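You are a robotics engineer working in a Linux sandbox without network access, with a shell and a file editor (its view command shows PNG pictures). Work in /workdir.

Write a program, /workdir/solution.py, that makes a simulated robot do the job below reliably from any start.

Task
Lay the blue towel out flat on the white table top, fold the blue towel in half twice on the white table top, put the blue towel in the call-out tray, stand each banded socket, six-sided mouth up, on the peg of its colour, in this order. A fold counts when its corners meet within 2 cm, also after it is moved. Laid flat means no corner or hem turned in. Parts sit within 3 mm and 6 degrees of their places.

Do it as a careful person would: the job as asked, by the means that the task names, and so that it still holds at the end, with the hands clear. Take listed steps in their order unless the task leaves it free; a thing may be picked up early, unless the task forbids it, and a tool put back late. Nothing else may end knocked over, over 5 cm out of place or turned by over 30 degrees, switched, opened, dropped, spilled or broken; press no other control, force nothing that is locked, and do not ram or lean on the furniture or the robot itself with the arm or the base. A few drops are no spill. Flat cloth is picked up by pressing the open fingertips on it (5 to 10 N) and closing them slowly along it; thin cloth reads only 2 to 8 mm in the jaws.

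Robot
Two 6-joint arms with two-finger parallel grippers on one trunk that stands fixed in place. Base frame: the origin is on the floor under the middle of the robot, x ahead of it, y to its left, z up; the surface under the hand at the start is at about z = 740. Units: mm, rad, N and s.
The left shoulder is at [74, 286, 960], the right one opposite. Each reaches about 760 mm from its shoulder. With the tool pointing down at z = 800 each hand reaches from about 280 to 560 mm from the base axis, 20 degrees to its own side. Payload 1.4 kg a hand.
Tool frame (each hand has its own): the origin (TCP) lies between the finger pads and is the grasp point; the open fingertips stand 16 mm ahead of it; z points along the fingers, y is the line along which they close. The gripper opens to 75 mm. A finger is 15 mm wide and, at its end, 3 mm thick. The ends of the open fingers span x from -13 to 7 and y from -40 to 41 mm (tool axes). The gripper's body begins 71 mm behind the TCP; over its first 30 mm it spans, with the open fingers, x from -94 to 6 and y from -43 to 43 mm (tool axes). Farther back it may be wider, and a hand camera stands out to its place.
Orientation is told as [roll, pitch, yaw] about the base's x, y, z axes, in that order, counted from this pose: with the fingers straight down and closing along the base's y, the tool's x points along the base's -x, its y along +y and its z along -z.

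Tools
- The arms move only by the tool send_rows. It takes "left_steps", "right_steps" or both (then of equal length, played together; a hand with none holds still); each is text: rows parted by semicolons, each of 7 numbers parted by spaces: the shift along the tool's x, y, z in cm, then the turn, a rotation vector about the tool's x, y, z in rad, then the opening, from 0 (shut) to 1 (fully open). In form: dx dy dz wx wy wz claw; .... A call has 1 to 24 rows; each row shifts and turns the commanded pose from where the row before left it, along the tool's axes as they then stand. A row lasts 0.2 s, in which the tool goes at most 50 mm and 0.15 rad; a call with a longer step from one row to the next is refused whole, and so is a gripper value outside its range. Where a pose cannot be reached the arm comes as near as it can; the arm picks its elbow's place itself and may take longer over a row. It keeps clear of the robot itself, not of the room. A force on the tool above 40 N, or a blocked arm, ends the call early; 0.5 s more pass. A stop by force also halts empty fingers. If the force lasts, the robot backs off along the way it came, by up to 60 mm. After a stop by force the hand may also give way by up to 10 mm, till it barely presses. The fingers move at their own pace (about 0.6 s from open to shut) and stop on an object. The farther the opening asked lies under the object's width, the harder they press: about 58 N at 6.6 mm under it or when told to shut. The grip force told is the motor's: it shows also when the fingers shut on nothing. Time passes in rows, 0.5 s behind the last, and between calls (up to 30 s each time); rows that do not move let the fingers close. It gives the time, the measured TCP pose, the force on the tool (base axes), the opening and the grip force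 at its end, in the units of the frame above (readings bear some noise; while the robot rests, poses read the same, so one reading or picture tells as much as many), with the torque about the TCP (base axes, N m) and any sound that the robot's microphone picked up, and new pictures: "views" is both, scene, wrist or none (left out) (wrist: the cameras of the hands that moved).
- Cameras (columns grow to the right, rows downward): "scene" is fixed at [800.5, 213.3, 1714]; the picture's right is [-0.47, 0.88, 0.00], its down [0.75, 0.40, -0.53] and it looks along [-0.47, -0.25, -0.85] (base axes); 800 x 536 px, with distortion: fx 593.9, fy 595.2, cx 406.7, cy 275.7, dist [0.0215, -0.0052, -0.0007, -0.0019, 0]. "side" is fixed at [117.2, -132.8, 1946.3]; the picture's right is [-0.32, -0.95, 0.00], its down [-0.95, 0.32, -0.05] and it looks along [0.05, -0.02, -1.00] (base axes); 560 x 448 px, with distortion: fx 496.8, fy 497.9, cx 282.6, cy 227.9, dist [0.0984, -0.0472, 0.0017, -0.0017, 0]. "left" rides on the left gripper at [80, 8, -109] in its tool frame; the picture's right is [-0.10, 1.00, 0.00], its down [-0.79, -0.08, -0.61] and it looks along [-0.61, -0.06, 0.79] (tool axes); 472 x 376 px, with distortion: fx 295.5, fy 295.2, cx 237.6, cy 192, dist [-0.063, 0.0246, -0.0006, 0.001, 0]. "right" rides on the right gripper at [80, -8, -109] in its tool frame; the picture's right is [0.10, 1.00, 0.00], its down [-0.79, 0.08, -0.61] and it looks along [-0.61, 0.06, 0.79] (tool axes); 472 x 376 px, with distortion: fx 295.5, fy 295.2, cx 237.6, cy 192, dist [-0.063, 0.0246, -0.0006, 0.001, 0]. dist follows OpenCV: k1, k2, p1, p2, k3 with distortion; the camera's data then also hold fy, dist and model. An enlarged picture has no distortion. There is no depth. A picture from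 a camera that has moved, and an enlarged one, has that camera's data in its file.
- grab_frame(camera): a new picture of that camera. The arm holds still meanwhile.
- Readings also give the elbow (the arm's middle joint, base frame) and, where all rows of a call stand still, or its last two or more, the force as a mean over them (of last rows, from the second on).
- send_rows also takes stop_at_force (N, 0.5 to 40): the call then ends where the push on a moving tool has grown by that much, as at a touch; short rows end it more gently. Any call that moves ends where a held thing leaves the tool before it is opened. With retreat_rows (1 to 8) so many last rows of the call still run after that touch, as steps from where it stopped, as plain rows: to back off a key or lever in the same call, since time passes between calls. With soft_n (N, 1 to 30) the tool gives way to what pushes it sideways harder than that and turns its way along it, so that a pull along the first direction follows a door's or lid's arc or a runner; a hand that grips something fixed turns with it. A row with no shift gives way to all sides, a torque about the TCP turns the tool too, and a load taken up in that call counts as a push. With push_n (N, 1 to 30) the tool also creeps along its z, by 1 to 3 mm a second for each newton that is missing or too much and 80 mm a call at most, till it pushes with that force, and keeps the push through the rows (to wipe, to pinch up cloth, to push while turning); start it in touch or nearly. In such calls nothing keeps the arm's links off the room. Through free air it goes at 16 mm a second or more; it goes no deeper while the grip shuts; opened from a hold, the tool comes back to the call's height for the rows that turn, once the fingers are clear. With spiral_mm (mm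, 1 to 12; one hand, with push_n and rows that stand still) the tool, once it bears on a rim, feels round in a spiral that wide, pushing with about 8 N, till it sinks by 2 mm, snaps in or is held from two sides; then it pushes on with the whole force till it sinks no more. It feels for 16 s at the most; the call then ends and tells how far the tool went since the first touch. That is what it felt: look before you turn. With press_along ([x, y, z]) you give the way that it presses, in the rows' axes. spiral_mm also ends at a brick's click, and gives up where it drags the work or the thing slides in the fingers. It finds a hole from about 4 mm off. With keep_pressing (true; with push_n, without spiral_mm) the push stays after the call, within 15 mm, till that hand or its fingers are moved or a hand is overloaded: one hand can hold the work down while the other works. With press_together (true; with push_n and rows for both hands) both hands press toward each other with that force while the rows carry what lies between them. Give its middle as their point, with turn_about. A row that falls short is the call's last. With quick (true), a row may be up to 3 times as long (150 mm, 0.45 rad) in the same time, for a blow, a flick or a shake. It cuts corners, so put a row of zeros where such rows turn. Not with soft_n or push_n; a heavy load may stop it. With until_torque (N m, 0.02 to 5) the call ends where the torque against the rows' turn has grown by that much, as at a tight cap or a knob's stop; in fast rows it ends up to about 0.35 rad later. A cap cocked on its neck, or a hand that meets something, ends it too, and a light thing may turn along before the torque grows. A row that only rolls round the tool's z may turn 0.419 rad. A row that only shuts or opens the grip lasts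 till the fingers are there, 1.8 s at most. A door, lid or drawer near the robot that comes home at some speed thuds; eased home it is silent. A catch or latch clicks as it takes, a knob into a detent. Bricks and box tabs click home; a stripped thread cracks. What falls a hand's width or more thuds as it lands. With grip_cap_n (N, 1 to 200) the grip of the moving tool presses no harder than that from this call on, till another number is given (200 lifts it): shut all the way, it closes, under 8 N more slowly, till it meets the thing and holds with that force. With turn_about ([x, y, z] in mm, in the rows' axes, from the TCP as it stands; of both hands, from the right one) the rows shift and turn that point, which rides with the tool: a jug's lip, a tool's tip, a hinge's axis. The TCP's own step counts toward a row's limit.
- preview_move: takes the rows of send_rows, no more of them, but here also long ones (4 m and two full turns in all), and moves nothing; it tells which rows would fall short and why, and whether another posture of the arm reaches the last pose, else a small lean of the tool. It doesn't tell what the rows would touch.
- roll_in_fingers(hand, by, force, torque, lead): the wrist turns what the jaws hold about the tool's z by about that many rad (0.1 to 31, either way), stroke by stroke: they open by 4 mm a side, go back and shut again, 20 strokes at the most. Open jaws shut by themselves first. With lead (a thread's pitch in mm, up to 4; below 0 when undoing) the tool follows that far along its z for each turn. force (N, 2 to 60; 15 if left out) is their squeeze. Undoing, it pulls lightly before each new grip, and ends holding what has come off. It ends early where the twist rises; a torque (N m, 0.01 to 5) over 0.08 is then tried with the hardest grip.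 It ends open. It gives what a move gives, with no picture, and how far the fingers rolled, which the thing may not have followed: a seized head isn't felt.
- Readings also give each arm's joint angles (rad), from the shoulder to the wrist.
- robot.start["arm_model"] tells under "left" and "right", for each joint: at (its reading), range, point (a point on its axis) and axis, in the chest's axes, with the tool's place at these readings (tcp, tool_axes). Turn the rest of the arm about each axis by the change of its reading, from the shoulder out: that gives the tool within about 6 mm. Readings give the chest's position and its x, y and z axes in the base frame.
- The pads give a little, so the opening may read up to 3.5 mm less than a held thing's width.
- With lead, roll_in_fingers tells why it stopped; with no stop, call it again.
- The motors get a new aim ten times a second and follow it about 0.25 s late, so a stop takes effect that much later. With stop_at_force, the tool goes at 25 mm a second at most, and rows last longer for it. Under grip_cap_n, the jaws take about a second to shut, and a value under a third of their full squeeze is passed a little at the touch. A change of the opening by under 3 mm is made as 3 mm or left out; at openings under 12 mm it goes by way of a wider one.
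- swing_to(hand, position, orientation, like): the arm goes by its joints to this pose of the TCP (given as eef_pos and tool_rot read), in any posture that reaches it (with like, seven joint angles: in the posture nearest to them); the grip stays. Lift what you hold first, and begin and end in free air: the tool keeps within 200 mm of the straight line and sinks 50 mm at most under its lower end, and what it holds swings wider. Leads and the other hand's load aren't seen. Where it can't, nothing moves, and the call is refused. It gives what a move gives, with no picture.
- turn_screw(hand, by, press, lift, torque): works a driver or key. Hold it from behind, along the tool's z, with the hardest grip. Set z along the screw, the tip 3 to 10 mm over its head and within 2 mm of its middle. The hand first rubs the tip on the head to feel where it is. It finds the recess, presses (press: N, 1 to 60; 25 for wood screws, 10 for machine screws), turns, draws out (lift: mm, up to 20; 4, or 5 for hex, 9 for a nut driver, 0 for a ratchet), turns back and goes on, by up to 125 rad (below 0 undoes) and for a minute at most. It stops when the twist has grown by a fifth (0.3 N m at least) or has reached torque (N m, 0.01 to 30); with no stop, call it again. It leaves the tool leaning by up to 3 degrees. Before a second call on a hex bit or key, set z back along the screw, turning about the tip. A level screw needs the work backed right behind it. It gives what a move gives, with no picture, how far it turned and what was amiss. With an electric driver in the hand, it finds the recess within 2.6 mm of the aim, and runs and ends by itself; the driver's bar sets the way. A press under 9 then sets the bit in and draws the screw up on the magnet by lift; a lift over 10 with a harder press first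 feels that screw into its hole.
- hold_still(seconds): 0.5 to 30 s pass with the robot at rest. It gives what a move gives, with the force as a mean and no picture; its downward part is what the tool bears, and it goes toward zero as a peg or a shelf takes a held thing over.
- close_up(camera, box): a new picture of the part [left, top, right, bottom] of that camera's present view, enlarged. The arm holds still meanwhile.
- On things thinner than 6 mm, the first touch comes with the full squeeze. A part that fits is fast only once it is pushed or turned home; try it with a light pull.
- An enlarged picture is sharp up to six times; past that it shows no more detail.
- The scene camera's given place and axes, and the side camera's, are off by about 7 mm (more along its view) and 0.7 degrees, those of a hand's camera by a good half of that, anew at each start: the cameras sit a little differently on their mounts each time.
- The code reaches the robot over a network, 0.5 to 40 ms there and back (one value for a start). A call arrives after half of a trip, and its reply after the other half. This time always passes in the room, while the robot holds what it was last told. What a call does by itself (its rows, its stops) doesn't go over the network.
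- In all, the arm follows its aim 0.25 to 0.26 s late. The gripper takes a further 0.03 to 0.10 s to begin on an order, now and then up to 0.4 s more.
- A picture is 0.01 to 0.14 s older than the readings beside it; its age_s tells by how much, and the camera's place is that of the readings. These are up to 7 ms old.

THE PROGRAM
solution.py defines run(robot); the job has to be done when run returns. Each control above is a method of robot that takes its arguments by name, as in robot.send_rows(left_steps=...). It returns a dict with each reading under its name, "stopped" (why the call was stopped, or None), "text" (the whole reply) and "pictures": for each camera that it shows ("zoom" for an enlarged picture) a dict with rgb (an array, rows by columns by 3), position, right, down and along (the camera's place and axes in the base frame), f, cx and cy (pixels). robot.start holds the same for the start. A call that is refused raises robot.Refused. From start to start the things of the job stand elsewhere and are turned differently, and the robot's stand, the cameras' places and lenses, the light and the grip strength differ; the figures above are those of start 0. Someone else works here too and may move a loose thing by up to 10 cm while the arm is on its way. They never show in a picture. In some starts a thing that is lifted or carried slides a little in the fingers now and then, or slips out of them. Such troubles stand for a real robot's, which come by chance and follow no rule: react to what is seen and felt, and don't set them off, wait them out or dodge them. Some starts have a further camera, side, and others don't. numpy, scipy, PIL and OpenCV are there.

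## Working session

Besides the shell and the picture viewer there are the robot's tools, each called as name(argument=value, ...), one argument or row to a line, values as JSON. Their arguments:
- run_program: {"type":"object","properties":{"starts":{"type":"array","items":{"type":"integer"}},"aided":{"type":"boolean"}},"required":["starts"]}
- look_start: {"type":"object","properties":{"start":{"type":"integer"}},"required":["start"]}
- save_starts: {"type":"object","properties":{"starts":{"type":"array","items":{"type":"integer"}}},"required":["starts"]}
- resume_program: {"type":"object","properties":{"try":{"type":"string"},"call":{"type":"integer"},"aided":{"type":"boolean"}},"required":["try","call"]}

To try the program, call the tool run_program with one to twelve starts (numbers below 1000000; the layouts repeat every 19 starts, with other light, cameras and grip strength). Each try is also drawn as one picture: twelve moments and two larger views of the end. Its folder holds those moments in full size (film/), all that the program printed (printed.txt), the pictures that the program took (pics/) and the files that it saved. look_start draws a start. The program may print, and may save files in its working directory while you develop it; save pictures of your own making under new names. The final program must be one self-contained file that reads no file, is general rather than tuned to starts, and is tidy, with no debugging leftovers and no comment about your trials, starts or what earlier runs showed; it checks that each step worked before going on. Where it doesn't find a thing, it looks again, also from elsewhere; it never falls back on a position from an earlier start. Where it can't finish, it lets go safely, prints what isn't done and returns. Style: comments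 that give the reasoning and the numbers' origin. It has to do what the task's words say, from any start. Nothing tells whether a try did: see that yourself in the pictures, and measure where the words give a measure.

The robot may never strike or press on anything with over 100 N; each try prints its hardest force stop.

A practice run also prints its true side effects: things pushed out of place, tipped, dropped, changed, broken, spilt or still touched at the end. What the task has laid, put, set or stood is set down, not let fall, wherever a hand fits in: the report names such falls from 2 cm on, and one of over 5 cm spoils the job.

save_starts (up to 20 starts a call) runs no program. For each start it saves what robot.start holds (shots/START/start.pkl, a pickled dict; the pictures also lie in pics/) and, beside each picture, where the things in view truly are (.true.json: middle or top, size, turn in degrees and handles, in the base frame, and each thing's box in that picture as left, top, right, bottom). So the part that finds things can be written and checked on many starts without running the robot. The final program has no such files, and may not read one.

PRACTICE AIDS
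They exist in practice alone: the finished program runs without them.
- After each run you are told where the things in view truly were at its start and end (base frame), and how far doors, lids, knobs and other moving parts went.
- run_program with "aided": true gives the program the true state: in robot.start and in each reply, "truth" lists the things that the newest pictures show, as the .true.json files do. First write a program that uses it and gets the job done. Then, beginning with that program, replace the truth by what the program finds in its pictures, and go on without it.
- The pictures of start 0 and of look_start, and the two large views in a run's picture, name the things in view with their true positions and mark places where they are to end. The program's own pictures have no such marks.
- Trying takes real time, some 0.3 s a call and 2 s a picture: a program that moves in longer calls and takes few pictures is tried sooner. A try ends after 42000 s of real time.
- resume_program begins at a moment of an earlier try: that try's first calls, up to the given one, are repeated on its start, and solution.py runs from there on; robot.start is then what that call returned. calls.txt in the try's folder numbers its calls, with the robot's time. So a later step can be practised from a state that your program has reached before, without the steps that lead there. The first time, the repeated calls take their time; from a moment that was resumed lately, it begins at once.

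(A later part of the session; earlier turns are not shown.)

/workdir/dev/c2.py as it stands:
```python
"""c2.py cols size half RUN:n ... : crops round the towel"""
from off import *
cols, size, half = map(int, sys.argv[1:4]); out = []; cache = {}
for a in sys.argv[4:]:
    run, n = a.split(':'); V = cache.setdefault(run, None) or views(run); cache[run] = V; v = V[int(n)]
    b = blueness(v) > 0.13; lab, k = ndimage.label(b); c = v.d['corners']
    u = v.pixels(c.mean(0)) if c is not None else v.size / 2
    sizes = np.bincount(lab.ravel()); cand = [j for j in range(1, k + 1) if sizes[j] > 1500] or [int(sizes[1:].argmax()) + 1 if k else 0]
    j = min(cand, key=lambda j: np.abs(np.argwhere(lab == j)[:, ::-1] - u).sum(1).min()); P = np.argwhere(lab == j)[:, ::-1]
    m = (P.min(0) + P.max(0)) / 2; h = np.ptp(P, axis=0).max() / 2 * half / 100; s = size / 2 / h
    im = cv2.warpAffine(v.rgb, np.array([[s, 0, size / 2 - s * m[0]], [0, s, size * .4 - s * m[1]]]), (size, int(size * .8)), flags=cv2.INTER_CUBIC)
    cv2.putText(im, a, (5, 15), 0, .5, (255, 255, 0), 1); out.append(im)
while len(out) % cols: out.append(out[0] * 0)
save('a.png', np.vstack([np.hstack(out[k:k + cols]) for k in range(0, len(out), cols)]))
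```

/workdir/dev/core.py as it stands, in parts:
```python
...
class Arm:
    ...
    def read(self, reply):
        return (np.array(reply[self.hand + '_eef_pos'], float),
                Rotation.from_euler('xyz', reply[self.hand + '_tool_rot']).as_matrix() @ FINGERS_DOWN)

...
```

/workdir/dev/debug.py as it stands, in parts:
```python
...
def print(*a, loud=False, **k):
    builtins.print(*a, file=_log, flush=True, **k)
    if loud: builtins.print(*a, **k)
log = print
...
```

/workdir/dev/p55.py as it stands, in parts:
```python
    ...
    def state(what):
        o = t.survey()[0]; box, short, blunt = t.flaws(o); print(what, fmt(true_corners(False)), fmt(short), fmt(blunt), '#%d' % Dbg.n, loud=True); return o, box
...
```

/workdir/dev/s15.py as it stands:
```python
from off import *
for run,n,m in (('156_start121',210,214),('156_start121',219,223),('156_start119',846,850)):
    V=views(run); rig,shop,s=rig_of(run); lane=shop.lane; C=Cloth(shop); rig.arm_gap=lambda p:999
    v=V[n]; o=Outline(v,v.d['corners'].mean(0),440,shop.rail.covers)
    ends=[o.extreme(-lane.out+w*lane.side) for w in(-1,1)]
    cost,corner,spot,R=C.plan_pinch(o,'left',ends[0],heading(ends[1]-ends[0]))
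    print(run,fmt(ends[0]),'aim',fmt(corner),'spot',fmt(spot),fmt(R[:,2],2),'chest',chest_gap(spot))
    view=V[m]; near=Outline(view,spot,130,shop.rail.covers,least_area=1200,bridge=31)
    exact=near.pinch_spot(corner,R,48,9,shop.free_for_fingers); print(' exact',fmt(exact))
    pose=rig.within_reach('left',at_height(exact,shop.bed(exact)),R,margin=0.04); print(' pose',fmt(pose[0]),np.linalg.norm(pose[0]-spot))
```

```bash
cd /workdir/dev; sed -i "s/for run,n,m in .*/for run,n,m in (('156_start119',695,699),('156_start119',704,708),('156_start119',713,717),('156_start119',837,841)):/" s15.py; python3 s15.py; python3 c2.py 4 480 120 156_start119:695 156_start119:694 156_start119:699 156_start119:837 156_start119:841 156_start119:858 156_start119:867 156_start119:850; sed -n '/survey at 855/,$p' ../runs/156_start119/log.txt | cut -c1-140 | head -50; sed -n '/t1570/,/t1618/p' ../runs/156_start123/log.txt | cut -c1-200 | head -22;  sed -n '/RES flat   t584/,/t630/p' ../runs/156_start133/log.txt | cut -c1-200 | head -22
```

```text
156_start119 [307,-257,742] aim [307,-257,742] spot [327,-291,742] [-0.06,-0.68,-0.73] chest 172.0271930629531
 exact [339,-319,742]
 pose [339,-319,752] 32.0624390837628
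156_start119 [307,-257,742] aim [307,-257,742] spot [327,-291,742] [-0.06,-0.68,-0.73] chest 171.8796990476858
 exact [337,-319,742]
 pose [337,-319,752] 31.368774282716245
156_start119 [307,-258,742] aim [307,-258,742] spot [327,-292,742] [-0.06,-0.68,-0.73] chest 171.73222129485941
 exact [337,-320,742]
 pose [337,-320,752] 31.368774282716245
156_start119 [204,-238,742] aim [246,-252,742] spot [246,-252,742] [-0.0,-0.39,-0.92] chest 99.28916526956154
 exact [246,-256,742]
 pose [246,-256,740] 4.47213595499958
survey at 855 1
     towel [[494,-231,747],[207,-238,753],[201,-662,741],[495,-665,741]] 1.0 top 753.0 apart ['294', '521']
diagonals -1.0
flat? short by [2,1,-2,-1] area 1.008 blunt [5,3,1,6] turn True
  #856 t1597 r17 r [232,-625,806] F[0,0,2] o74.6 g0 
  #859 t1598 r1 r [226,-633,784] F[-1,2,0] o47.6 g0 
  #860 t1600 r3 r [227,-633,754] F[-2,3,2] o47.6 g0 
  #861 t1600 r1 r [227,-634,747] F[-2,0,2] o47.6 g0 
  #862 t1602 r8 r [225,-634,744] F[2,-1,10] o47.5 g0 
  #863 t1607 r11 r [223,-635,744] F[2,-2,10] o0.0 g38 
  #864 t1608 r2 r [225,-634,761] F[-2,4,0] o0.0 g38 
  #865 t1610 r7 r [232,-628,807] F[0,0,1] o75.0 g0 
  #868 t1611 r1 r [232,-625,786] F[-1,-2,2] o56.0 g0 
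  #869 t1612 r3 r [230,-625,754] F[1,0,0] o56.0 g0 
  #870 t1613 r1 r [231,-625,747] F[0,-1,1] o56.0 g0 
  #871 t1615 r8 r [230,-626,744] F[0,3,10] o55.9 g0 
  #872 t1624 r13 r [227,-627,744] F[0,0,12] o8.1 g16 
  #873 t1625 r2 r [230,-625,760] F[0,0,0] o1.8 g50 
  #874 t1631 r24 r [373,-249,1462] F[0,-3,-5] o1.8 g50 
  #875 t1632 r1 r [373,-249,1498] F[1,2,4] o1.8 g50 
  #876 t1637 r24 l [325,166,1006] F[0,2,0] o74.5 g0 
  #877 t1639 r7 l [267,-59,1045] F[0,0,-3] o74.5 g0 
  #880 t1642 r7 l [372,-70,1097] F[-3,2,-1] o74.5 g0 
  #883 t1645 r6 l [188,-132,1093] F[0,1,1] o74.5 g0 
  #886 t1648 r4 l [298,-150,1062] F[-3,5,1] o74.5 g0 
lowest [342,-226,1073]
     towel [[344,-224,1068],[448,-240,1149],[386,-273,1461],[415,-237,1278]] 0.11 top 1512.0 apart ['133', '398']
  #889 t1652 r7 l [354,-249,1097] F[-3,6,0] o74.5 g0 
  #890 t1654 r5 l [354,-249,1096] F[0,0,-1] o1.8 g50 
  #891 t1659 r19 l [345,-266,1078] F[-4,9,0] o1.7 g50 | r [348,-655,1080] F[2,-2,3] o1.8 g50 
  #892 t1662 r12 r [349,-685,1077] F[4,-3,4] o1.8 g50 
  #893 t1662 r12 r [348,-687,1077] F[-1,3,-1] o1.8 g50 
span 409.34031077912505
     towel [[363,-259,1049],[330,-408,846],[320,-705,1036],[372,-568,859]] 0.16 top 1096.0 apart ['229', '447']
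  #895 t1672 r24 l [370,-266,912] F[-5,7,0] o1.7 g50 | r [371,-677,913] F[0,0,1] o1.8 g50 
  #896 t1674 r8 l [238,-267,774] F[3,-8,0] o1.7 g50 | r [237,-679,763] F[-2,5,0] o1.8 g50 
survey at 898 2
     towel [[232,-288,764],[437,-416,741],[216,-669,742],[455,-565,741]] 0.56 top 772.0 apart ['243', '382']
hem ends [452,-563,742] 0.83 0.25 [455,-564,742] 0.98 0.74
notch [398,-493,742] 0.0085 0.0006
notch [399,-493,742] 0.0252 0.0008
  #899 t1676 r2 r [237,-681,764] F[1,-2,0] o48.4 g0 
  #900 t1677 r3 r [236,-681,812] F[0,2,-2] o48.4 g0 
  #901 t1681 r14 r [414,-572,806] F[0,0,2] o75.0 g0 
  #904 t1683 r1 r [411,-569,786] F[0,0,1] o48.0 g0 
  #905 t1684 r3 r [411,-570,754] F[-4,3,3] o48.0 g0 
  #906 t1685 r1 r [411,-570,747] F[-4,2,1] o48.0 g0 
  #907 t1687 r8 r [411,-570,742] F[3,-1,10] o48.0 g0 
  #908 t1690 r12 r [409,-569,742] F[2,-2,10] o2.3 g50 
  #909 t1691 r2 r [410,-570,760] F[5,-3,-3] o2.3 g50 
  #889 t1570 r8 l [-95,569,936] F[2,-3,-2] o75.0 g0 | r [-100,-571,941] F[0,1,0] o75.0 g0 
survey at 891 2
     towel [[456,-631,741],[161,-597,741],[200,-171,741],[492,-199,741]] 1.0 top 748.0 apart ['297', '527']
diagonals 9.7
flat? short by [0,-1,-1,0] area 1.007 blunt [1,3,2,3] turn False
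RES flat   t1570 #891 open 1.0 d01 297 d23 293 d03 434 d12 429 d02 527 d13 519
bed 1.45 [259,-146,740] -96
fold1 0.6333333333333333 (np.float64(0.5), np.float64(0.0))
  #892 t1580 r24 l [384,196,886] F[-4,0,0] o75.0 g0 
  #893 t1582 r9 l [353,-132,872] F[-2,2,1] o75.0 g0 
as_seen [-1.045,-1.979,-0.006,0.022] 139 0.98
  #896 t1586 r12 r [312,-591,837] F[0,0,1] o75.0 g0 
as_seen [-9.124,-6.34,0.019,0.002] 67 1.00
  #899 t1588 r4 l [342,-208,786] F[5,-6,1] o48.1 g0 | r [302,-597,785] F[0,0,1] o48.1 g0 
  #900 t1590 r3 l [346,-206,753] F[-7,9,1] o48.1 g0 | r [300,-598,753] F[-1,2,1] o48.1 g0 
  #901 t1590 r1 l [345,-208,749] F[-1,4,5] o48.1 g0 | r [301,-597,746] F[-2,3,1] o48.1 g0 
  #902 t1592 r8 l [345,-211,748] F[1,0,9] o48.1 g0 
  #903 t1594 r8 r [302,-597,741] F[-2,2,10] o48.1 g0 
  #904 t1599 r12 l [346,-218,747] F[-3,4,10] o2.3 g55 | r [298,-594,741] F[-1,-1,10] o0.0 g38 
  #905 t1601 r2 l [344,-209,756] F[1,-2,0] o2.3 g55 | r [301,-597,759] F[1,-2,0] o0.0 g38 stopped in row 2 (right hand): the held thing left the tool; the commanded pose is now the measured one
stopped 0.3
  #906 t1603 r9 r [301,-598,1081] F[-2,3,-5] o75.0 g0 
RES flat   t584 #338 open 1.0 d01 294 d23 292 d03 434 d12 429 d02 526 d13 518
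bed 1.12 [300,-135,740] -87
fold1 0.6166666666666667 (np.float64(0.30000000000000004), np.float64(0.0))
  #339 t592 r24 l [386,149,887] F[-2,0,0] o74.8 g0 
  #340 t594 r8 l [373,-107,853] F[0,0,2] o74.8 g0 
as_seen [-2.749,-0.984,0.002,-0.001] 109 1.00
  #343 t598 r15 r [406,-531,838] F[1,0,1] o74.6 g0 
as_seen [-9.987,-7.349,0.017,-0.011] 58 0.98
  #346 t600 r3 l [375,-147,785] F[-6,8,0] o47.7 g0 | r [400,-539,785] F[-1,1,2] o47.6 g0 
  #347 t602 r3 l [373,-144,752] F[2,-3,1] o47.7 g0 | r [398,-539,755] F[-3,2,2] o47.6 g0 
  #348 t602 r1 l [375,-146,748] F[-7,9,2] o47.7 g0 | r [398,-539,747] F[1,-1,0] o47.6 g0 
  #349 t604 r8 l [375,-146,743] F[4,-5,10] o47.7 g0 
  #350 t606 r8 r [398,-539,739] F[-1,1,8] o47.6 g0 
  #351 t610 r11 l [375,-148,742] F[2,-2,11] o2.2 g58 | r [396,-537,738] F[-1,1,9] o0.0 g45 
  #352 t612 r2 l [373,-147,759] F[0,-1,0] o2.2 g59 | r [399,-539,760] F[2,-2,-2] o0.0 g44 stopped in row 2 (right hand): the held thing left the tool; the commanded pose is now the measured one
stopped 0.2
  #353 t614 r9 r [399,-536,1080] F[5,-3,4] o74.8 g0 
  #354 t617 r13 r [-97,-577,941] F[2,4,-1] o74.8 g0 
  #355 t618 r2 l [373,-146,758] F[7,-12,-2] o2.2 g58 
  #356 t619 r2 l [373,-147,761] F[-4,5,0] o48.5 g0 
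  #357 t620 r3 l [375,-148,813] F[-5,7,-1] o48.5 g0 
  #358 t622 r8 l [372,-149,1081] F[-4,6,-4] o75.0 g0 
```

View /workdir/tmp/a.png

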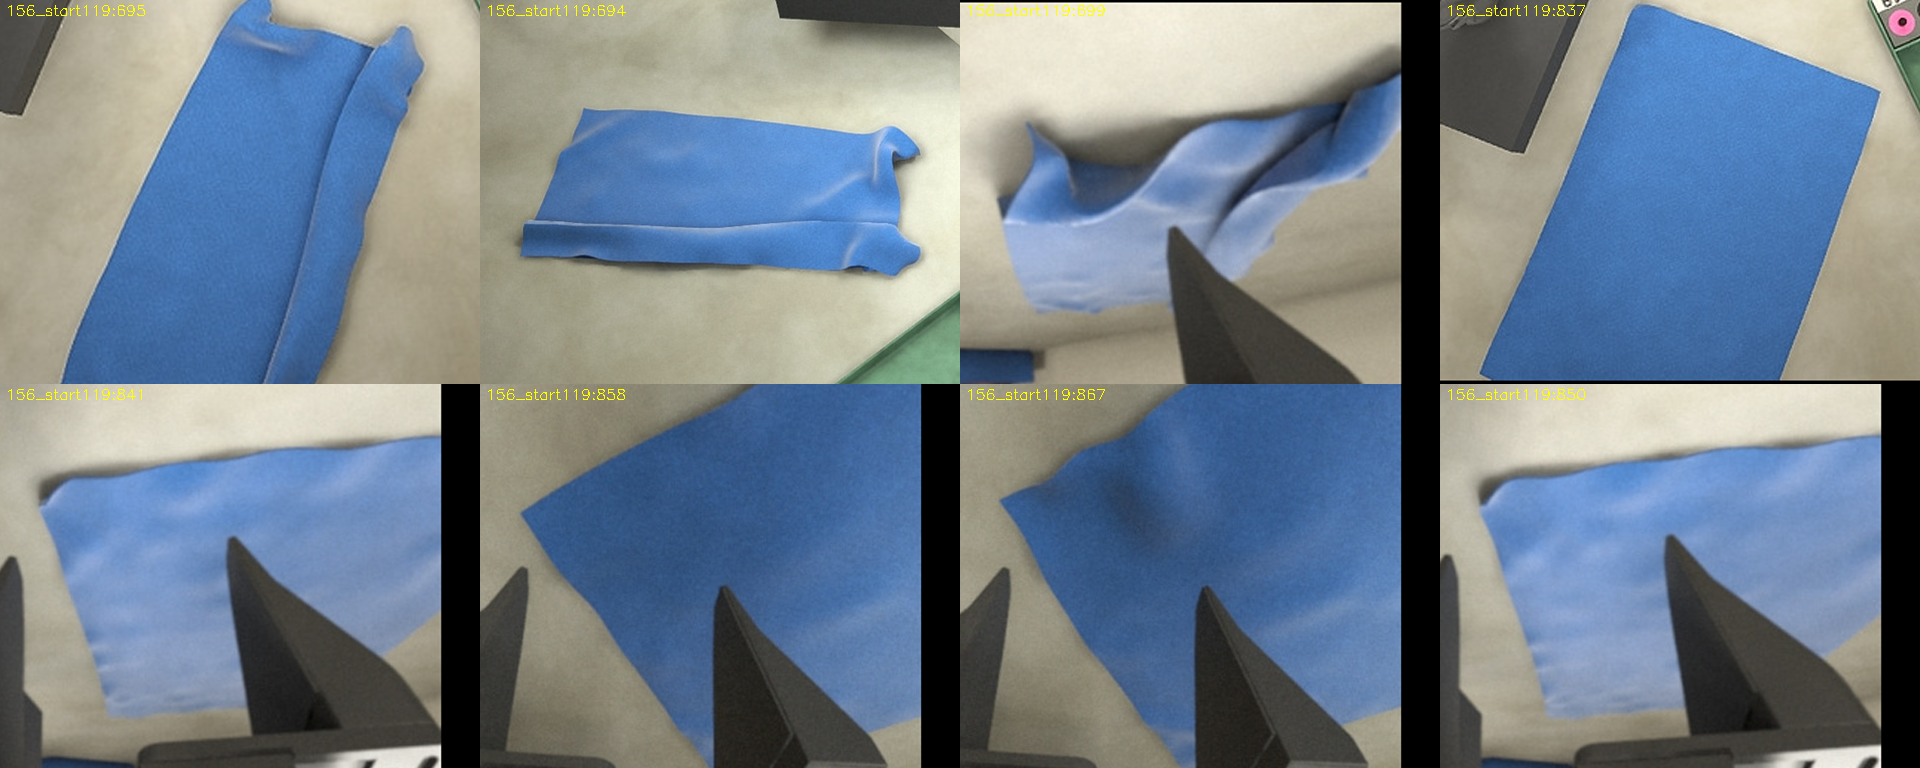

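```bash
cd /workdir/dev; cat > s16.py <<'EOF'
import sys, glob, re, pickle, numpy as np
rows=[]
for d in sorted(sum((glob.glob('/workdir/runs/%s_start*' % r) for r in (124,126,130,131,147,152,156)),[])):
    try: L = open(d + '/log.txt').read().split('\n'); lane = pickle.load(open(d + '/state.pkl', 'rb'))['lane']
    except Exception: continue
    kind='-'; air=''; S=[]; A = np.array([lane['side'], lane['out']])
    for i, l in enumerate(L):
        if l.startswith('survey at'): n=int(l.split()[2])
        if l.startswith('     towel'): c = np.array(eval(l.split()[1]), float)
        if l.startswith('lowest'): air = 'A'
        if l.startswith('LAY'): kind = air + l.split()[1][0] + ('X' if l.split()[2] in ('None', 'False') else ''); air = ''
        if l.startswith('pressed corner'): kind = 'p'
        if l.startswith('RES state'): kind = '-'
        if l.startswith('flat?'):
            a = l.split()
            try: S.append((kind,float(a[5]),'gB'[int(np.argmax(((c - c.mean(0)) @ A.T) @ (-1, -1)))%2],eval(a[3]),eval(a[7]),n)); kind='w'
            except Exception: pass
    for j,s in enumerate(S):
        if s[0]=='i' and s[2]=='g' and j>1:
            k=j
            while k+1<len(S) and S[k+1][0] in 'wp': k+=1
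            rows.append((S[j-1][0] if S[j-1][0][0]=='A' else ('oo' if S[j-2][0][-1]=='o' else 'io'),d.split('/')[-1],S[j-2],S[j-1],s,S[k],k-j))
f=lambda x:str(x).replace(' ','')
for r in sorted(rows,key=lambda r:r[0]): print(r[0],r[1],'before',r[2][0],'%.2f'%r[2][1],'FR',r[2][4][2],'| o %.2f #%d NR %d'%(r[3][1],r[3][5],r[3][4][1]),'| i %.2f'%r[4][1],f(r[4][3]),f(r[4][4]),'| +%d %.2f'%(r[6],r[5][1]),f(r[5][3]),f(r[5][4]))
EOF
python3 s16.py
```

```text
Ao 124_start35 before AoX 0.43 FR 6 | o 0.73 #544 NR 9 | i 0.99 [-2,18,5,1] [1,9,4,2] | +1 0.96 [0,41,4,4] [1,9,4,1]
Ao 124_start35 before oX 0.96 FR 0 | o 0.71 #855 NR 6 | i 0.95 [-1,18,14,17] [1,9,5,12] | +0 0.95 [-1,18,14,17] [1,9,5,12]
Ao 124_start36 before - 0.19 FR 26 | o 0.56 #149 NR 1 | i 0.89 [-3,34,-4,35] [3,3,2,6] | +1 1.00 [-5,5,-4,1] [1,2,2,6]
Ao 124_start37 before AoX 0.32 FR 3 | o 0.67 #470 NR 2 | i 0.92 [5,3,-1,55] [7,3,2,5] | +1 0.91 [7,3,-1,56] [5,5,2,5]
Ao 131_start66 before Ao 0.48 FR 4 | o 0.69 #309 NR 18 | i 0.99 [2,8,2,1] [1,16,5,2] | +1 0.99 [2,5,2,1] [1,16,4,2]
Ao 147_start40 before AoX 0.47 FR 23 | o 0.62 #215 NR 0 | i 1.01 [-10,2,-7,6] [2,1,4,2] | +0 1.01 [-10,2,-7,6] [2,1,4,2]
Ao 147_start41 before - 0.20 FR 23 | o 0.68 #138 NR 1 | i 1.00 [1,2,-1,0] [2,2,5,2] | +0 1.00 [1,2,-1,0] [2,2,5,2]
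Ao 147_start41 before oX 0.69 FR 8 | o 0.56 #338 NR 6 | i 0.73 [1,58,24,108] [12,8,2,13] | +0 0.73 [1,58,24,108] [12,8,2,13]
Ao 147_start44 before AoX 0.41 FR 2 | o 0.51 #203 NR 4 | i 0.67 [6,22,2,35] [146,12,4,4] | +0 0.67 [6,22,2,35] [146,12,4,4]
Ao 147_start47 before AoX 0.37 FR 15 | o 0.70 #201 NR 8 | i 0.96 [-8,6,-7,5] [5,5,4,5] | +0 0.96 [-8,6,-7,5] [5,5,4,5]
Ao 147_start50 before - 0.18 FR 3 | o 0.48 #118 NR 18 | i 0.68 [-1,5,25,10] [1,153,2,20] | +0 0.68 [-1,5,25,10] [1,153,2,20]
Ao 147_start83 before oX 0.42 FR 7 | o 0.57 #577 NR 16 | i 0.90 [17,59,2,4] [4,7,5,2] | +1 0.90 [19,59,2,4] [4,6,5,2]
Ao 152_start41 before Ao 0.39 FR 22 | o 0.64 #194 NR 2 | i 1.00 [-1,1,-3,0] [2,2,3,16] | +1 1.00 [-1,1,-3,0] [3,2,3,16]
Ao 152_start43 before AoX 0.32 FR 11 | o 0.67 #175 NR 12 | i 0.98 [13,3,4,1] [3,1,4,4] | +1 1.00 [2,5,8,1] [2,0,4,4]
Ao 152_start47 before AoX 0.42 FR 0 | o 0.60 #312 NR 6 | i 0.95 [1,3,-9,22] [3,2,4,4] | +1 1.00 [8,1,-8,4] [1,1,3,4]
Ao 152_start50 before - 0.18 FR 3 | o 0.64 #126 NR 1 | i 0.99 [-1,9,2,0] [1,4,4,2] | +0 0.99 [-1,9,2,0] [1,4,4,2]
Ao 152_start54 before - 0.20 FR 15 | o 0.56 #141 NR 2 | i 0.56 [6,101,126,108] [2,17,3,6] | +0 0.56 [6,101,126,108] [2,17,3,6]
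Ao 152_start57 before Ao 0.31 FR 17 | o 0.56 #290 NR 3 | i 1.01 [-3,0,0,0] [1,1,3,16] | +1 1.01 [-3,0,-2,0] [1,1,3,16]
Ao 156_start123 before AoX 0.32 FR 133 | o 0.67 #257 NR 15 | i 0.92 [13,53,4,2] [0,5,3,1] | +3 0.96 [10,5,0,1] [0,13,4,2]
Ao 156_start125 before Ao 0.43 FR 9 | o 0.45 #753 NR 13 | i 0.41 [18,159,47,186] [15,7,2,13] | +0 0.41 [18,159,47,186] [15,7,2,13]
Ao 156_start126 before AoX 0.47 FR 2 | o 0.61 #181 NR 7 | i 1.00 [-3,3,2,2] [1,4,4,3] | +0 1.00 [-3,3,2,2] [1,4,4,3]
Ao 156_start127 before - 0.22 FR 15 | o 0.58 #137 NR 5 | i 0.82 [5,34,0,81] [3,5,2,6] | +0 0.82 [5,34,0,81] [3,5,2,6]
Ao 156_start128 before Ao 0.47 FR 0 | o 0.63 #683 NR 4 | i 0.88 [-1,25,6,44] [2,1,3,0] | +3 0.87 [0,30,2,40] [3,1,3,1]
io 124_start19 before i 0.98 FR 3 | o 0.74 #233 NR 16 | i 1.00 [2,0,0,1] [0,15,2,5] | +1 1.00 [1,0,0,1] [0,15,2,4]
io 124_start20 before i 0.94 FR 3 | o 0.69 #198 NR 5 | i 0.89 [-6,42,-4,31] [1,9,2,4] | +2 1.00 [-3,8,-1,0] [0,6,1,4]
io 124_start25 before i 0.93 FR 3 | o 0.69 #317 NR 7 | i 1.00 [-1,0,0,1] [2,2,3,2] | +0 1.00 [-1,0,0,1] [2,2,3,2]
io 124_start27 before i 0.99 FR 5 | o 0.68 #377 NR 5 | i 1.00 [1,1,1,4] [1,3,3,2] | +0 1.00 [1,1,1,4] [1,3,3,2]
io 124_start29 before i 0.97 FR 8 | o 0.69 #168 NR 6 | i 0.96 [3,25,-6,2] [0,4,5,4] | +1 1.00 [-2,8,-4,0] [1,2,4,3]
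io 124_start30 before i 0.98 FR 5 | o 0.69 #605 NR 5 | i 1.00 [-1,1,4,4] [1,1,2,10] | +1 1.00 [0,1,3,4] [1,1,2,7]
io 124_start32 before i 0.94 FR 6 | o 0.60 #346 NR 6 | i 1.00 [-4,9,0,2] [1,7,3,3] | +0 1.00 [-4,9,0,2] [1,7,3,3]
io 124_start33 before i 0.98 FR 4 | o 0.70 #205 NR 4 | i 1.01 [-3,2,2,1] [1,4,2,1] | +0 1.01 [-3,2,2,1] [1,4,2,1]
io 124_start35 before i 0.99 FR 4 | o 0.96 #590 NR 9 | i 0.90 [2,37,1,36] [1,6,5,4] | +2 0.92 [16,55,6,16] [3,6,5,2]
io 124_start35 before w 0.93 FR 4 | o 0.92 #652 NR 6 | i 0.91 [15,72,3,4] [1,8,5,2] | +1 0.91 [19,72,2,4] [1,8,4,2]
io 124_start35 before i 0.98 FR 5 | o 0.95 #975 NR 9 | i 0.81 [1,2,2,6] [1,123,6,6] | +0 0.81 [1,2,2,6] [1,123,6,6]
io 124_start35 before i 0.99 FR 3 | o 0.95 #1257 NR 9 | i 0.90 [1,36,1,43] [6,6,4,9] | +2 0.91 [17,56,5,24] [4,6,4,9]
io 124_start35 before w 0.93 FR 4 | o 0.91 #1319 NR 6 | i 0.61 [4,139,1,98] [5,11,5,9] | +0 0.61 [4,139,1,98] [5,11,5,9]
io 124_start37 before i 0.92 FR 2 | o 0.91 #516 NR 5 | i 0.99 [4,2,4,4] [4,2,1,25] | +1 1.00 [4,2,4,4] [3,2,1,25]
io 131_start40 before i 1.01 FR 1 | o 0.78 #378 NR 2 | i 0.98 [-9,-1,-8,22] [4,2,3,4] | +0 0.98 [-9,-1,-8,22] [4,2,3,4]
io 131_start40 before i 1.01 FR 0 | o 0.78 #551 NR 4 | i 1.01 [-8,-1,-9,6] [2,3,3,2] | +0 1.01 [-8,-1,-9,6] [2,3,3,2]
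io 131_start42 before i 0.97 FR 11 | o 0.63 #239 NR 15 | i 0.98 [-10,19,-8,0] [2,16,3,2] | +2 1.01 [-10,3,-2,3] [1,13,1,6]
io 131_start57 before i 0.97 FR 5 | o 0.71 #212 NR 17 | i 0.99 [1,8,0,3] [1,9,2,4] | +1 0.99 [0,7,0,3] [1,7,2,4]
io 131_start72 before i 1.01 FR 6 | o 0.70 #189 NR 6 | i 1.01 [-4,-1,-3,-1] [1,2,3,2] | +0 1.01 [-4,-1,-3,-1] [1,2,3,2]
io 131_start83 before i 1.00 FR 12 | o 0.62 #316 NR 17 | i 0.89 [13,35,1,17] [4,4,5,13] | +2 0.91 [8,29,1,16] [2,7,5,14]
io 131_start89 before i 0.99 FR 5 | o 0.59 #179 NR 4 | i 0.85 [1,53,-1,41] [4,3,6,3] | +0 0.85 [1,53,-1,41] [4,3,6,3]
io 147_start38 before i 0.99 FR 9 | o 0.69 #329 NR 12 | i 0.97 [5,13,2,2] [1,6,2,4] | +1 0.99 [0,6,1,2] [1,6,2,4]
io 147_start41 before i 0.98 FR 1 | o 0.99 #474 NR 2 | i 0.92 [5,22,-1,19] [5,4,1,1] | +1 0.92 [5,22,0,20] [5,4,1,1]
io 147_start41 before i 0.92 FR 1 | o 0.92 #507 NR 4 | i 0.93 [-5,34,0,10] [6,2,2,1] | +1 0.93 [-5,34,0,10] [6,2,2,1]
io 147_start43 before i 0.98 FR 11 | o 0.72 #235 NR 9 | i 0.93 [1,43,0,3] [2,6,4,6] | +2 0.98 [-1,17,0,0] [1,3,3,6]
io 147_start43 before w 0.98 FR 3 | o 0.98 #289 NR 3 | i 0.93 [11,1,-1,4] [4,8,2,7] | +1 0.93 [10,1,-1,4] [4,8,3,6]
io 147_start43 before i 0.93 FR 2 | o 0.93 #322 NR 8 | i 0.83 [18,29,-2,81] [12,3,3,7] | +0 0.83 [18,29,-2,81] [12,3,3,7]
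io 147_start47 before w 0.99 FR 3 | o 0.67 #394 NR 2 | i 0.95 [3,3,-5,21] [5,1,4,2] | +1 1.03 [-6,-2,-9,5] [4,0,3,2]
io 147_start48 before i 0.94 FR 19 | o 0.69 #384 NR 12 | i 0.99 [7,1,-4,1] [1,10,3,4] | +1 0.99 [7,0,-4,1] [1,3,4,4]
io 147_start49 before i 0.96 FR 5 | o 0.61 #191 NR 5 | i 0.79 [1,58,-1,73] [8,2,1,1] | +0 0.79 [1,58,-1,73] [8,2,1,1]
io 147_start57 before i 1.00 FR 6 | o 0.73 #220 NR 6 | i 0.88 [2,55,-2,22] [0,4,4,3] | +1 0.88 [1,55,-2,23] [1,5,4,3]
io 147_start57 before i 0.88 FR 4 | o 0.88 #256 NR 5 | i 0.93 [8,43,0,3] [0,5,2,3] | +2 0.98 [-1,17,-1,0] [0,3,2,3]
io 147_start57 before w 0.98 FR 2 | o 0.98 #309 NR 3 | i 0.83 [2,76,-1,31] [2,3,3,3] | +0 0.83 [2,76,-1,31] [2,3,3,3]
io 147_start83 before w 1.00 FR 12 | o 0.61 #261 NR 16 | i 0.85 [10,57,3,17] [7,2,4,4] | +0 0.85 [10,57,3,17] [7,2,4,4]
io 147_start89 before i 0.83 FR 5 | o 0.59 #313 NR 1 | i 0.88 [21,65,0,4] [2,7,3,2] | +1 0.89 [13,59,0,3] [1,7,2,2]
io 147_start89 before i 0.91 FR 6 | o 0.91 #527 NR 1 | i 0.69 [-13,17,3,23] [133,4,8,4] | +0 0.69 [-13,17,3,23] [133,4,8,4]
io 152_start41 before w 0.91 FR 2 | o 0.62 #412 NR 1 | i 0.87 [16,8,4,58] [4,6,1,16] | +0 0.87 [16,8,4,58] [4,6,1,16]
io 152_start41 before i 1.00 FR 3 | o 0.67 #526 NR 2 | i 1.00 [3,-1,-1,3] [1,1,4,18] | +1 1.00 [2,0,-2,1] [1,1,3,17]
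io 152_start43 before i 0.94 FR 1 | o 0.70 #307 NR 1 | i 0.96 [0,0,-2,30] [4,3,4,4] | +1 1.01 [-3,0,-1,0] [2,3,4,4]
io 152_start48 before i 0.96 FR 6 | o 0.69 #242 NR 8 | i 0.88 [1,35,-3,39] [2,8,4,3] | +2 1.00 [1,4,-1,1] [0,1,4,2]
io 152_start52 before w 0.99 FR 2 | o 0.61 #193 NR 4 | i 0.88 [-4,53,0,24] [3,2,7,5] | +8 0.90 [4,25,-4,42] [1,1,5,6]
io 152_start52 before w 0.90 FR 2 | o 0.59 #487 NR 23 | i 0.99 [-4,8,5,0] [1,18,1,2] | +1 0.99 [-3,2,3,2] [0,26,2,2]
io 152_start54 before i 0.79 FR 5 | o 0.66 #475 NR 18 | i 1.00 [1,2,-3,6] [2,20,2,2] | +1 1.00 [-1,-1,-3,6] [1,25,1,1]
io 152_start54 before w 1.00 FR 19 | o 0.69 #614 NR 19 | i 0.91 [19,51,-4,4] [0,6,3,2] | +0 0.91 [19,51,-4,4] [0,6,3,2]
io 152_start57 before w 0.99 FR 1 | o 0.69 #447 NR 1 | i 0.97 [-1,1,1,22] [3,1,2,17] | +2 0.99 [5,1,1,3] [1,1,2,17]
io 152_start66 before i 0.95 FR 7 | o 0.69 #228 NR 4 | i 0.91 [5,47,0,4] [0,2,5,4] | +4 1.00 [0,0,-2,1] [1,3,2,3]
io 152_start66 before w 0.90 FR 3 | o 0.59 #478 NR 19 | i 0.91 [15,58,-1,3] [2,5,5,2] | +6 1.01 [10,0,-1,1] [1,1,3,3]
io 152_start66 before i 0.85 FR 5 | o 0.57 #684 NR 3 | i 1.01 [-2,2,1,1] [1,6,1,5] | +0 1.01 [-2,2,1,1] [1,6,1,5]
io 156_start119 before p 0.97 FR 10 | o 0.68 #413 NR 16 | i 1.00 [0,0,-3,-1] [2,13,4,1] | +1 0.99 [3,3,-3,-1] [1,15,4,2]
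io 156_start119 before p 0.97 FR 9 | o 0.69 #589 NR 17 | i 1.01 [-1,-1,-3,-4] [2,15,4,1] | +1 1.01 [-1,0,-3,-4] [2,16,4,1]
io 156_start120 before w 0.99 FR 6 | o 0.69 #223 NR 18 | i 0.97 [-3,22,-3,1] [1,17,3,1] | +2 1.00 [2,2,-4,2] [1,16,3,1]
io 156_start120 before p 0.90 FR 5 | o 0.57 #454 NR 13 | i 0.92 [1,-1,-1,54] [5,6,3,4] | +2 0.99 [6,-1,0,7] [1,6,4,4]
io 156_start121 before oX 1.00 FR 7 | o 0.61 #244 NR 8 | i 0.98 [26,20,-1,3] [0,1,4,4] | +1 0.98 [13,2,-1,4] [1,8,4,4]
io 156_start122 before w 0.99 FR 8 | o 0.68 #243 NR 8 | i 0.92 [4,41,-1,4] [1,3,5,3] | +1 0.97 [5,10,-1,3] [1,7,5,2]
io 156_start122 before w 1.00 FR 5 | o 0.59 #386 NR 1 | i 0.78 [3,51,-3,78] [3,10,3,3] | +0 0.78 [3,51,-3,78] [3,10,3,3]
io 156_start123 before i 0.97 FR 8 | o 0.69 #416 NR 15 | i 0.95 [2,37,-1,1] [1,13,4,5] | +3 0.97 [11,8,-3,0] [1,11,5,4]
io 156_start123 before p 1.00 FR 3 | o 0.76 #863 NR 3 | i 1.01 [0,-1,-1,0] [1,3,2,3] | +0 1.01 [0,-1,-1,0] [1,3,2,3]
io 156_start124 before w 0.97 FR 3 | o 0.70 #238 NR 4 | i 0.99 [-2,0,9,3] [1,16,2,5] | +1 0.99 [0,1,9,2] [1,16,2,5]
io 156_start124 before i 0.99 FR 6 | o 0.68 #369 NR 17 | i 0.91 [14,52,-1,3] [3,4,3,3] | +4 1.01 [-2,-1,-5,4] [1,6,2,2]
io 156_start125 before p 1.00 FR 15 | o 0.68 #192 NR 22 | i 0.97 [2,21,2,5] [1,24,0,1] | +5 0.98 [10,15,-1,5] [1,25,1,1]
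io 156_start125 before p 0.99 FR 8 | o 0.57 #447 NR 7 | i 0.81 [2,43,2,74] [1,3,2,2] | +0 0.81 [2,43,2,74] [1,3,2,2]
io 156_start125 before i 0.84 FR 6 | o 0.54 #558 NR 3 | i 0.93 [-2,22,0,20] [1,1,3,2] | +3 0.90 [3,21,-3,36] [1,1,2,4]
io 156_start128 before w 0.99 FR 2 | o 0.69 #302 NR 2 | i 1.01 [-1,1,-1,0] [0,1,3,1] | +0 1.01 [-1,1,-1,0] [0,1,3,1]
io 156_start133 before w 0.98 FR 6 | o 0.74 #307 NR 6 | i 1.00 [-1,0,0,2] [1,4,5,4] | +0 1.00 [-1,0,0,2] [1,4,5,4]
oo 124_start19 before o 0.72 FR 3 | o 0.76 #329 NR 16 | i 0.91 [13,33,-3,5] [3,8,4,3] | +2 0.99 [1,10,-1,-1] [1,11,3,4]
oo 124_start35 before o 0.67 FR 13 | o 0.68 #728 NR 8 | i 1.00 [-2,12,0,2] [1,9,0,2] | +1 0.96 [4,38,-1,4] [1,8,0,2]
oo 124_start35 before o 0.68 FR 4 | o 0.63 #931 NR 2 | i 0.98 [2,30,-3,-1] [1,13,5,5] | +1 0.95 [13,50,-2,3] [1,9,5,6]
oo 124_start35 before Ao 0.62 FR 5 | o 0.74 #1211 NR 14 | i 0.99 [-2,13,4,4] [1,9,3,9] | +1 0.95 [0,36,2,7] [1,9,4,9]
oo 124_start37 before o 0.76 FR 1 | o 0.68 #605 NR 2 | i 1.01 [-4,-2,-2,1] [1,4,2,20] | +1 1.02 [-5,-2,-6,-2] [2,3,2,26]
oo 124_start37 before o 0.70 FR 5 | o 0.56 #692 NR 3 | i 0.83 [-1,48,-3,55] [1,12,2,15] | +0 0.83 [-1,48,-3,55] [1,12,2,15]
oo 124_start37 before o 0.57 FR 2 | o 0.62 #768 NR 4 | i 0.77 [-3,59,-3,67] [2,15,2,16] | +0 0.77 [-3,59,-3,67] [2,15,2,16]
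oo 124_start37 before Ao 0.62 FR 5 | o 0.54 #1228 NR 15 | i 0.81 [10,26,1,85] [4,8,14,21] | +0 0.81 [10,26,1,85] [4,8,14,21]
oo 131_start42 before o 0.64 FR 6 | o 0.68 #416 NR 16 | i 0.91 [2,31,-11,40] [4,20,4,6] | +1 0.91 [2,30,-10,40] [4,20,4,6]
oo 131_start42 before o 0.60 FR 7 | o 0.63 #561 NR 14 | i 1.00 [-1,4,-15,4] [1,13,2,2] | +0 1.00 [-1,4,-15,4] [1,13,2,2]
oo 131_start60 before Ao 0.62 FR 4 | o 0.69 #152 NR 4 | i 1.00 [-1,0,3,4] [0,2,2,3] | +0 1.00 [-1,0,3,4] [0,2,2,3]
oo 131_start66 before o 0.61 FR 1 | o 0.62 #403 NR 17 | i 0.99 [-5,3,3,6] [1,13,0,13] | +1 1.00 [-1,2,3,4] [0,12,0,10]
oo 131_start71 before Ao 0.61 FR 19 | o 0.72 #226 NR 4 | i 0.98 [0,1,6,9] [1,2,1,1] | +0 0.98 [0,1,6,9] [1,2,1,1]
oo 131_start81 before o 0.70 FR 11 | o 0.73 #389 NR 10 | i 0.99 [2,2,1,2] [0,12,6,14] | +1 1.00 [2,2,0,1] [1,6,5,10]
oo 131_start83 before o 0.48 FR 14 | o 0.54 #416 NR 1 | i 0.95 [1,1,6,33] [4,13,3,11] | +1 0.95 [1,1,6,32] [3,14,3,11]
oo 131_start89 before o 0.54 FR 4 | o 0.59 #254 NR 5 | i 0.85 [1,75,-1,25] [0,9,4,7] | +0 0.85 [1,75,-1,25] [0,9,4,7]
oo 147_start41 before o 0.58 FR 11 | o 0.77 #424 NR 1 | i 0.98 [0,23,0,0] [1,3,1,1] | +1 0.99 [-2,12,1,0] [1,2,1,1]
oo 147_start43 before o 0.57 FR 4 | o 0.70 #417 NR 13 | i 0.94 [4,9,2,9] [5,12,2,8] | +1 0.94 [4,9,2,10] [5,12,2,8]
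oo 147_start50 before Ao 0.64 FR 1 | o 0.68 #362 NR 3 | i 0.96 [3,2,0,23] [1,3,3,4] | +0 0.96 [3,2,0,23] [1,3,3,4]
oo 147_start57 before o 0.54 FR 4 | o 0.55 #391 NR 3 | i 0.71 [-4,77,-1,93] [2,17,3,2] | +0 0.71 [-4,77,-1,93] [2,17,3,2]
oo 147_start57 before o 0.55 FR 2 | o 0.60 #473 NR 2 | i 0.88 [18,57,-1,2] [2,1,4,5] | +2 0.89 [13,53,0,4] [1,1,3,5]
oo 152_start89 before Ao 0.62 FR 2 | o 0.63 #371 NR 6 | i 1.00 [-4,0,2,0] [1,5,1,21] | +1 1.01 [-4,0,1,-1] [1,5,1,19]
oo 156_start127 before Ao 0.62 FR 8 | o 0.68 #467 NR 4 | i 1.00 [-1,0,1,3] [1,3,1,11] | +1 1.00 [-1,0,0,5] [0,3,1,6]
```

```bash
cd /workdir/dev; cat > s17.py <<'EOF'
import sys, glob, re, pickle, numpy as np
rows=[]
for d in sorted(sum((glob.glob('/workdir/runs/%s_start*' % r) for r in (124,126,130,131,147,152,156)),[])):
    try: L = open(d + '/log.txt').read().split('\n'); lane = pickle.load(open(d + '/state.pkl', 'rb'))['lane']
    except Exception: continue
    A = np.array([lane['side'], lane['out']]); cur=None
    for i, l in enumerate(L):
        if l.startswith('     towel'): c = np.array(eval(l.split()[1]), float)
        if l.startswith('fold1'):
            q=(c-c.mean(0))@A.T; order=[int(np.argmax(q@k)) for k in ((-1,-1),(1,-1),(1,1),(-1,1))]; cur=dict(run=d.split('/')[-1],face='gB'[order[0]%2],lane=lane['origin'][1])
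        if l.startswith('fold2'): a=np.radians(float(l.split()[2])); cur['B']=np.array([[np.cos(a),np.sin(a),0],[-np.sin(a),np.cos(a),0],[0,0,1]]); cur['f']=l[6:]
        if l.startswith('RES state') and 'True' in L[i-1]:
            cur[int(l[9])]=c[order]
            if l[9]=='2': rows.append(cur)
f=lambda x:str(np.round(x).astype(int).tolist()).replace(' ','').ljust(12)
for r in sorted(rows,key=lambda r:r['face']):
    B=r['B']; s=lambda k:(r[k]-r[k][1])@B.T
    print(r['face'],r['run'].ljust(13),'%4d'%r['lane'],'strip L',f(s(1)[3]-s(1)[0]),'| NL FR FL',*map(f,s(2)[[0,2,3]]),'|',*(map(f,s(3)[[0,2,3]]) if 3 in r else ()))
for sel in ('124','13','147','15'):
    G=np.array([((r[2]-r[2][1])@r['B'].T)[[0,2,3]] for r in rows if r['face']=='g' and r['run'].startswith(sel)]); print(sel,len(G),np.median(G,0).round().tolist())
EOF
python3 s17.py
```

```text
B 124_start37      0 strip L [2,8,0]      | NL FR FL [-12,18,5]   [2,0,2]      [-4,15,5]    |
B 124_start37      0 strip L [-27,38,0]   | NL FR FL [-46,-19,16] [-26,-6,1]   [4,10,0]     | [-66,-18,13] [-25,-5,-1]  [2,-3,0]    
B 147_start40      0 strip L [-1,6,0]     | NL FR FL [-2,10,6]    [-1,8,1]     [13,5,4]     |
B 147_start44      0 strip L [3,2,1]      | NL FR FL [1,9,3]      [-1,8,0]     [15,-4,9]    | [3,6,6]      [-1,7,0]     [8,-4,9]    
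B 152_start47   -180 strip L [-9,-23,3]   | NL FR FL [-1,8,4]     [-7,4,2]     [25,-26,0]   |
B 152_start83   -170 strip L [-2,-1,2]    | NL FR FL [-7,10,5]    [-10,5,1]    [10,-4,0]    | [5,1,4]      [-5,7,1]     [8,-11,0]   
B 156_start122  -140 strip L [-6,30,4]    | NL FR FL [2,-13,30]   [-2,2,1]     [34,-4,2]    |
B 156_start123  -180 strip L [-1,-3,2]    | NL FR FL [-14,17,5]   [-1,-6,8]    [-1,3,9]     |
B 156_start127  -170 strip L [1,0,7]      | NL FR FL [10,11,3]    [-3,5,1]     [22,3,0]     | [15,-4,14]   [1,2,1]      [25,-13,0]  
B 156_start128     0 strip L [2,3,7]      | NL FR FL [-6,13,9]    [4,7,0]      [9,1,6]      |
B 156_start130  -140 strip L [-6,0,0]     | NL FR FL [-3,36,3]    [-10,37,0]   [12,28,0]    | [-1,32,6]    [-12,33,0]   [8,29,7]    
g 124_start19   -130 strip L [5,2,0]      | NL FR FL [10,9,9]     [2,3,2]      [9,4,6]      | [9,7,10]     [1,4,2]      [7,6,7]     
g 124_start20   -150 strip L [5,0,2]      | NL FR FL [7,15,4]     [6,7,2]      [9,2,2]      | [10,7,4]     [5,5,2]      [7,2,3]     
g 124_start25      0 strip L [4,5,1]      | NL FR FL [1,2,7]      [3,2,2]      [2,1,3]      | [1,0,5]      [1,3,2]      [1,1,3]     
g 124_start27   -140 strip L [2,6,-1]     | NL FR FL [1,16,8]     [3,5,2]      [2,11,7]     | [3,11,9]     [2,4,2]      [3,10,7]    
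g 124_start29   -180 strip L [7,3,1]      | NL FR FL [13,1,6]     [4,-1,1]     [8,-2,3]     | [8,-5,6]     [2,-1,2]     [5,-6,3]    
g 124_start30      0 strip L [10,4,11]    | NL FR FL [0,12,9]     [4,2,2]      [-2,7,1]     | [1,11,10]    [2,3,1]      [0,6,1]     
g 124_start32   -190 strip L [6,47,0]     | NL FR FL [3,3,20]     [4,-1,1]     [-2,5,13]    | [9,-3,15]    [4,-7,1]     [6,0,13]    
g 124_start33      0 strip L [1,5,0]      | NL FR FL [4,6,6]      [-1,2,2]     [5,3,4]      | [4,5,6]      [0,1,2]      [4,4,4]     
g 124_start36   -160 strip L [3,1,1]      | NL FR FL [-1,6,5]     [-2,0,2]     [0,2,4]      | [0,3,5]      [-2,0,2]     [0,1,4]     
g 131_start57   -140 strip L [7,3,0]      | NL FR FL [6,27,3]     [6,6,1]      [5,22,2]     |
g 131_start60   -180 strip L [7,5,7]      | NL FR FL [6,-3,5]     [2,2,2]      [1,-4,3]     | [3,-8,6]     [2,0,2]      [0,-6,4]    
g 131_start66   -180 strip L [7,-2,12]    | NL FR FL [8,10,6]     [1,8,2]      [3,9,4]      | [13,-1,5]    [6,5,2]      [10,3,4]    
g 131_start71      0 strip L [4,7,0]      | NL FR FL [8,2,5]      [3,6,2]      [6,2,3]      | [5,1,5]      [3,4,2]      [5,1,3]     
g 131_start72    -10 strip L [6,3,0]      | NL FR FL [10,-6,7]    [3,2,2]      [7,-7,5]     | [7,-6,9]     [2,2,2]      [5,-7,7]    
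g 131_start81   -250 strip L [10,-6,19]   | NL FR FL [14,-8,7]    [1,0,2]      [10,-9,0]    | [1,-14,10]   [1,-1,2]     [-1,-14,1]  
g 147_start38   -140 strip L [7,3,1]      | NL FR FL [10,6,5]     [5,5,2]      [6,7,3]      | [8,7,5]      [3,4,2]      [4,6,3]     
g 147_start47   -180 strip L [0,7,8]      | NL FR FL [3,2,7]      [-2,5,1]     [9,-4,0]     | [1,-7,7]     [1,3,1]      [3,-11,0]   
g 147_start48   -200 strip L [8,1,1]      | NL FR FL [26,23,6]    [20,22,3]    [21,18,4]    | [7,-4,5]     [4,1,2]      [3,-4,3]    
g 152_start43   -250 strip L [5,1,1]      | NL FR FL [11,-14,7]   [-1,0,2]     [7,-21,5]    | [0,-17,5]    [-2,0,2]     [-4,-19,3]  
g 152_start48   -200 strip L [5,3,3]      | NL FR FL [15,1,3]     [2,2,2]      [13,-4,1]    | [7,-9,3]     [0,2,2]      [5,-9,2]    
g 152_start50      0 strip L [3,4,1]      | NL FR FL [1,3,6]      [-3,1,3]     [-2,0,4]     | [3,1,7]      [-3,1,2]     [0,-1,5]    
g 152_start66   -180 strip L [-1,1,4]     | NL FR FL [3,8,5]      [2,6,1]      [3,7,3]      | [8,3,5]      [5,1,1]      [8,2,3]     
g 156_start120     0 strip L [6,4,0]      | NL FR FL [-1,5,7]     [1,5,3]      [-3,1,4]     | [4,2,5]      [1,5,3]      [2,1,3]     
g 156_start121  -170 strip L [4,4,0]      | NL FR FL [14,4,4]     [4,6,1]      [12,-2,2]    | [11,-5,4]    [6,5,2]      [7,-6,2]    
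g 156_start123  -180 strip L [4,2,0]      | NL FR FL [6,-2,9]     [-1,8,2]     [8,-7,8]     | [2,-10,10]   [5,4,2]      [0,-13,8]   
g 156_start124  -180 strip L [3,3,0]      | NL FR FL [7,-2,9]     [0,7,2]      [6,-4,7]     | [2,-10,9]    [4,4,2]      [1,-10,7]   
g 156_start126     0 strip L [4,7,0]      | NL FR FL [-1,1,9]     [-2,4,3]     [-1,1,4]     | [1,0,7]      [-2,3,2]     [0,0,3]     
g 156_start127  -170 strip L [8,0,12]     | NL FR FL [15,10,7]    [0,5,1]      [13,5,0]     | [15,0,7]     [4,4,2]      [11,-1,0]   
g 156_start128     0 strip L [2,4,0]      | NL FR FL [8,-12,5]    [-1,1,1]     [5,-13,4]    |
g 156_start133  -140 strip L [-2,2,1]     | NL FR FL [1,15,4]     [-3,13,2]    [2,12,3]     | [3,12,5]     [1,10,1]     [4,9,3]     
124 9 [[3.0, 6.0, 7.0], [3.0, 2.0, 2.0], [2.0, 3.0, 4.0]]
13 6 [[8.0, -1.0, 6.0], [2.0, 4.0, 2.0], [6.0, -1.0, 3.0]]
147 3 [[10.0, 6.0, 6.0], [5.0, 5.0, 2.0], [9.0, 7.0, 3.0]]
15 12 [[7.0, 2.0, 6.0], [-0.0, 5.0, 2.0], [6.0, -1.0, 4.0]]
```

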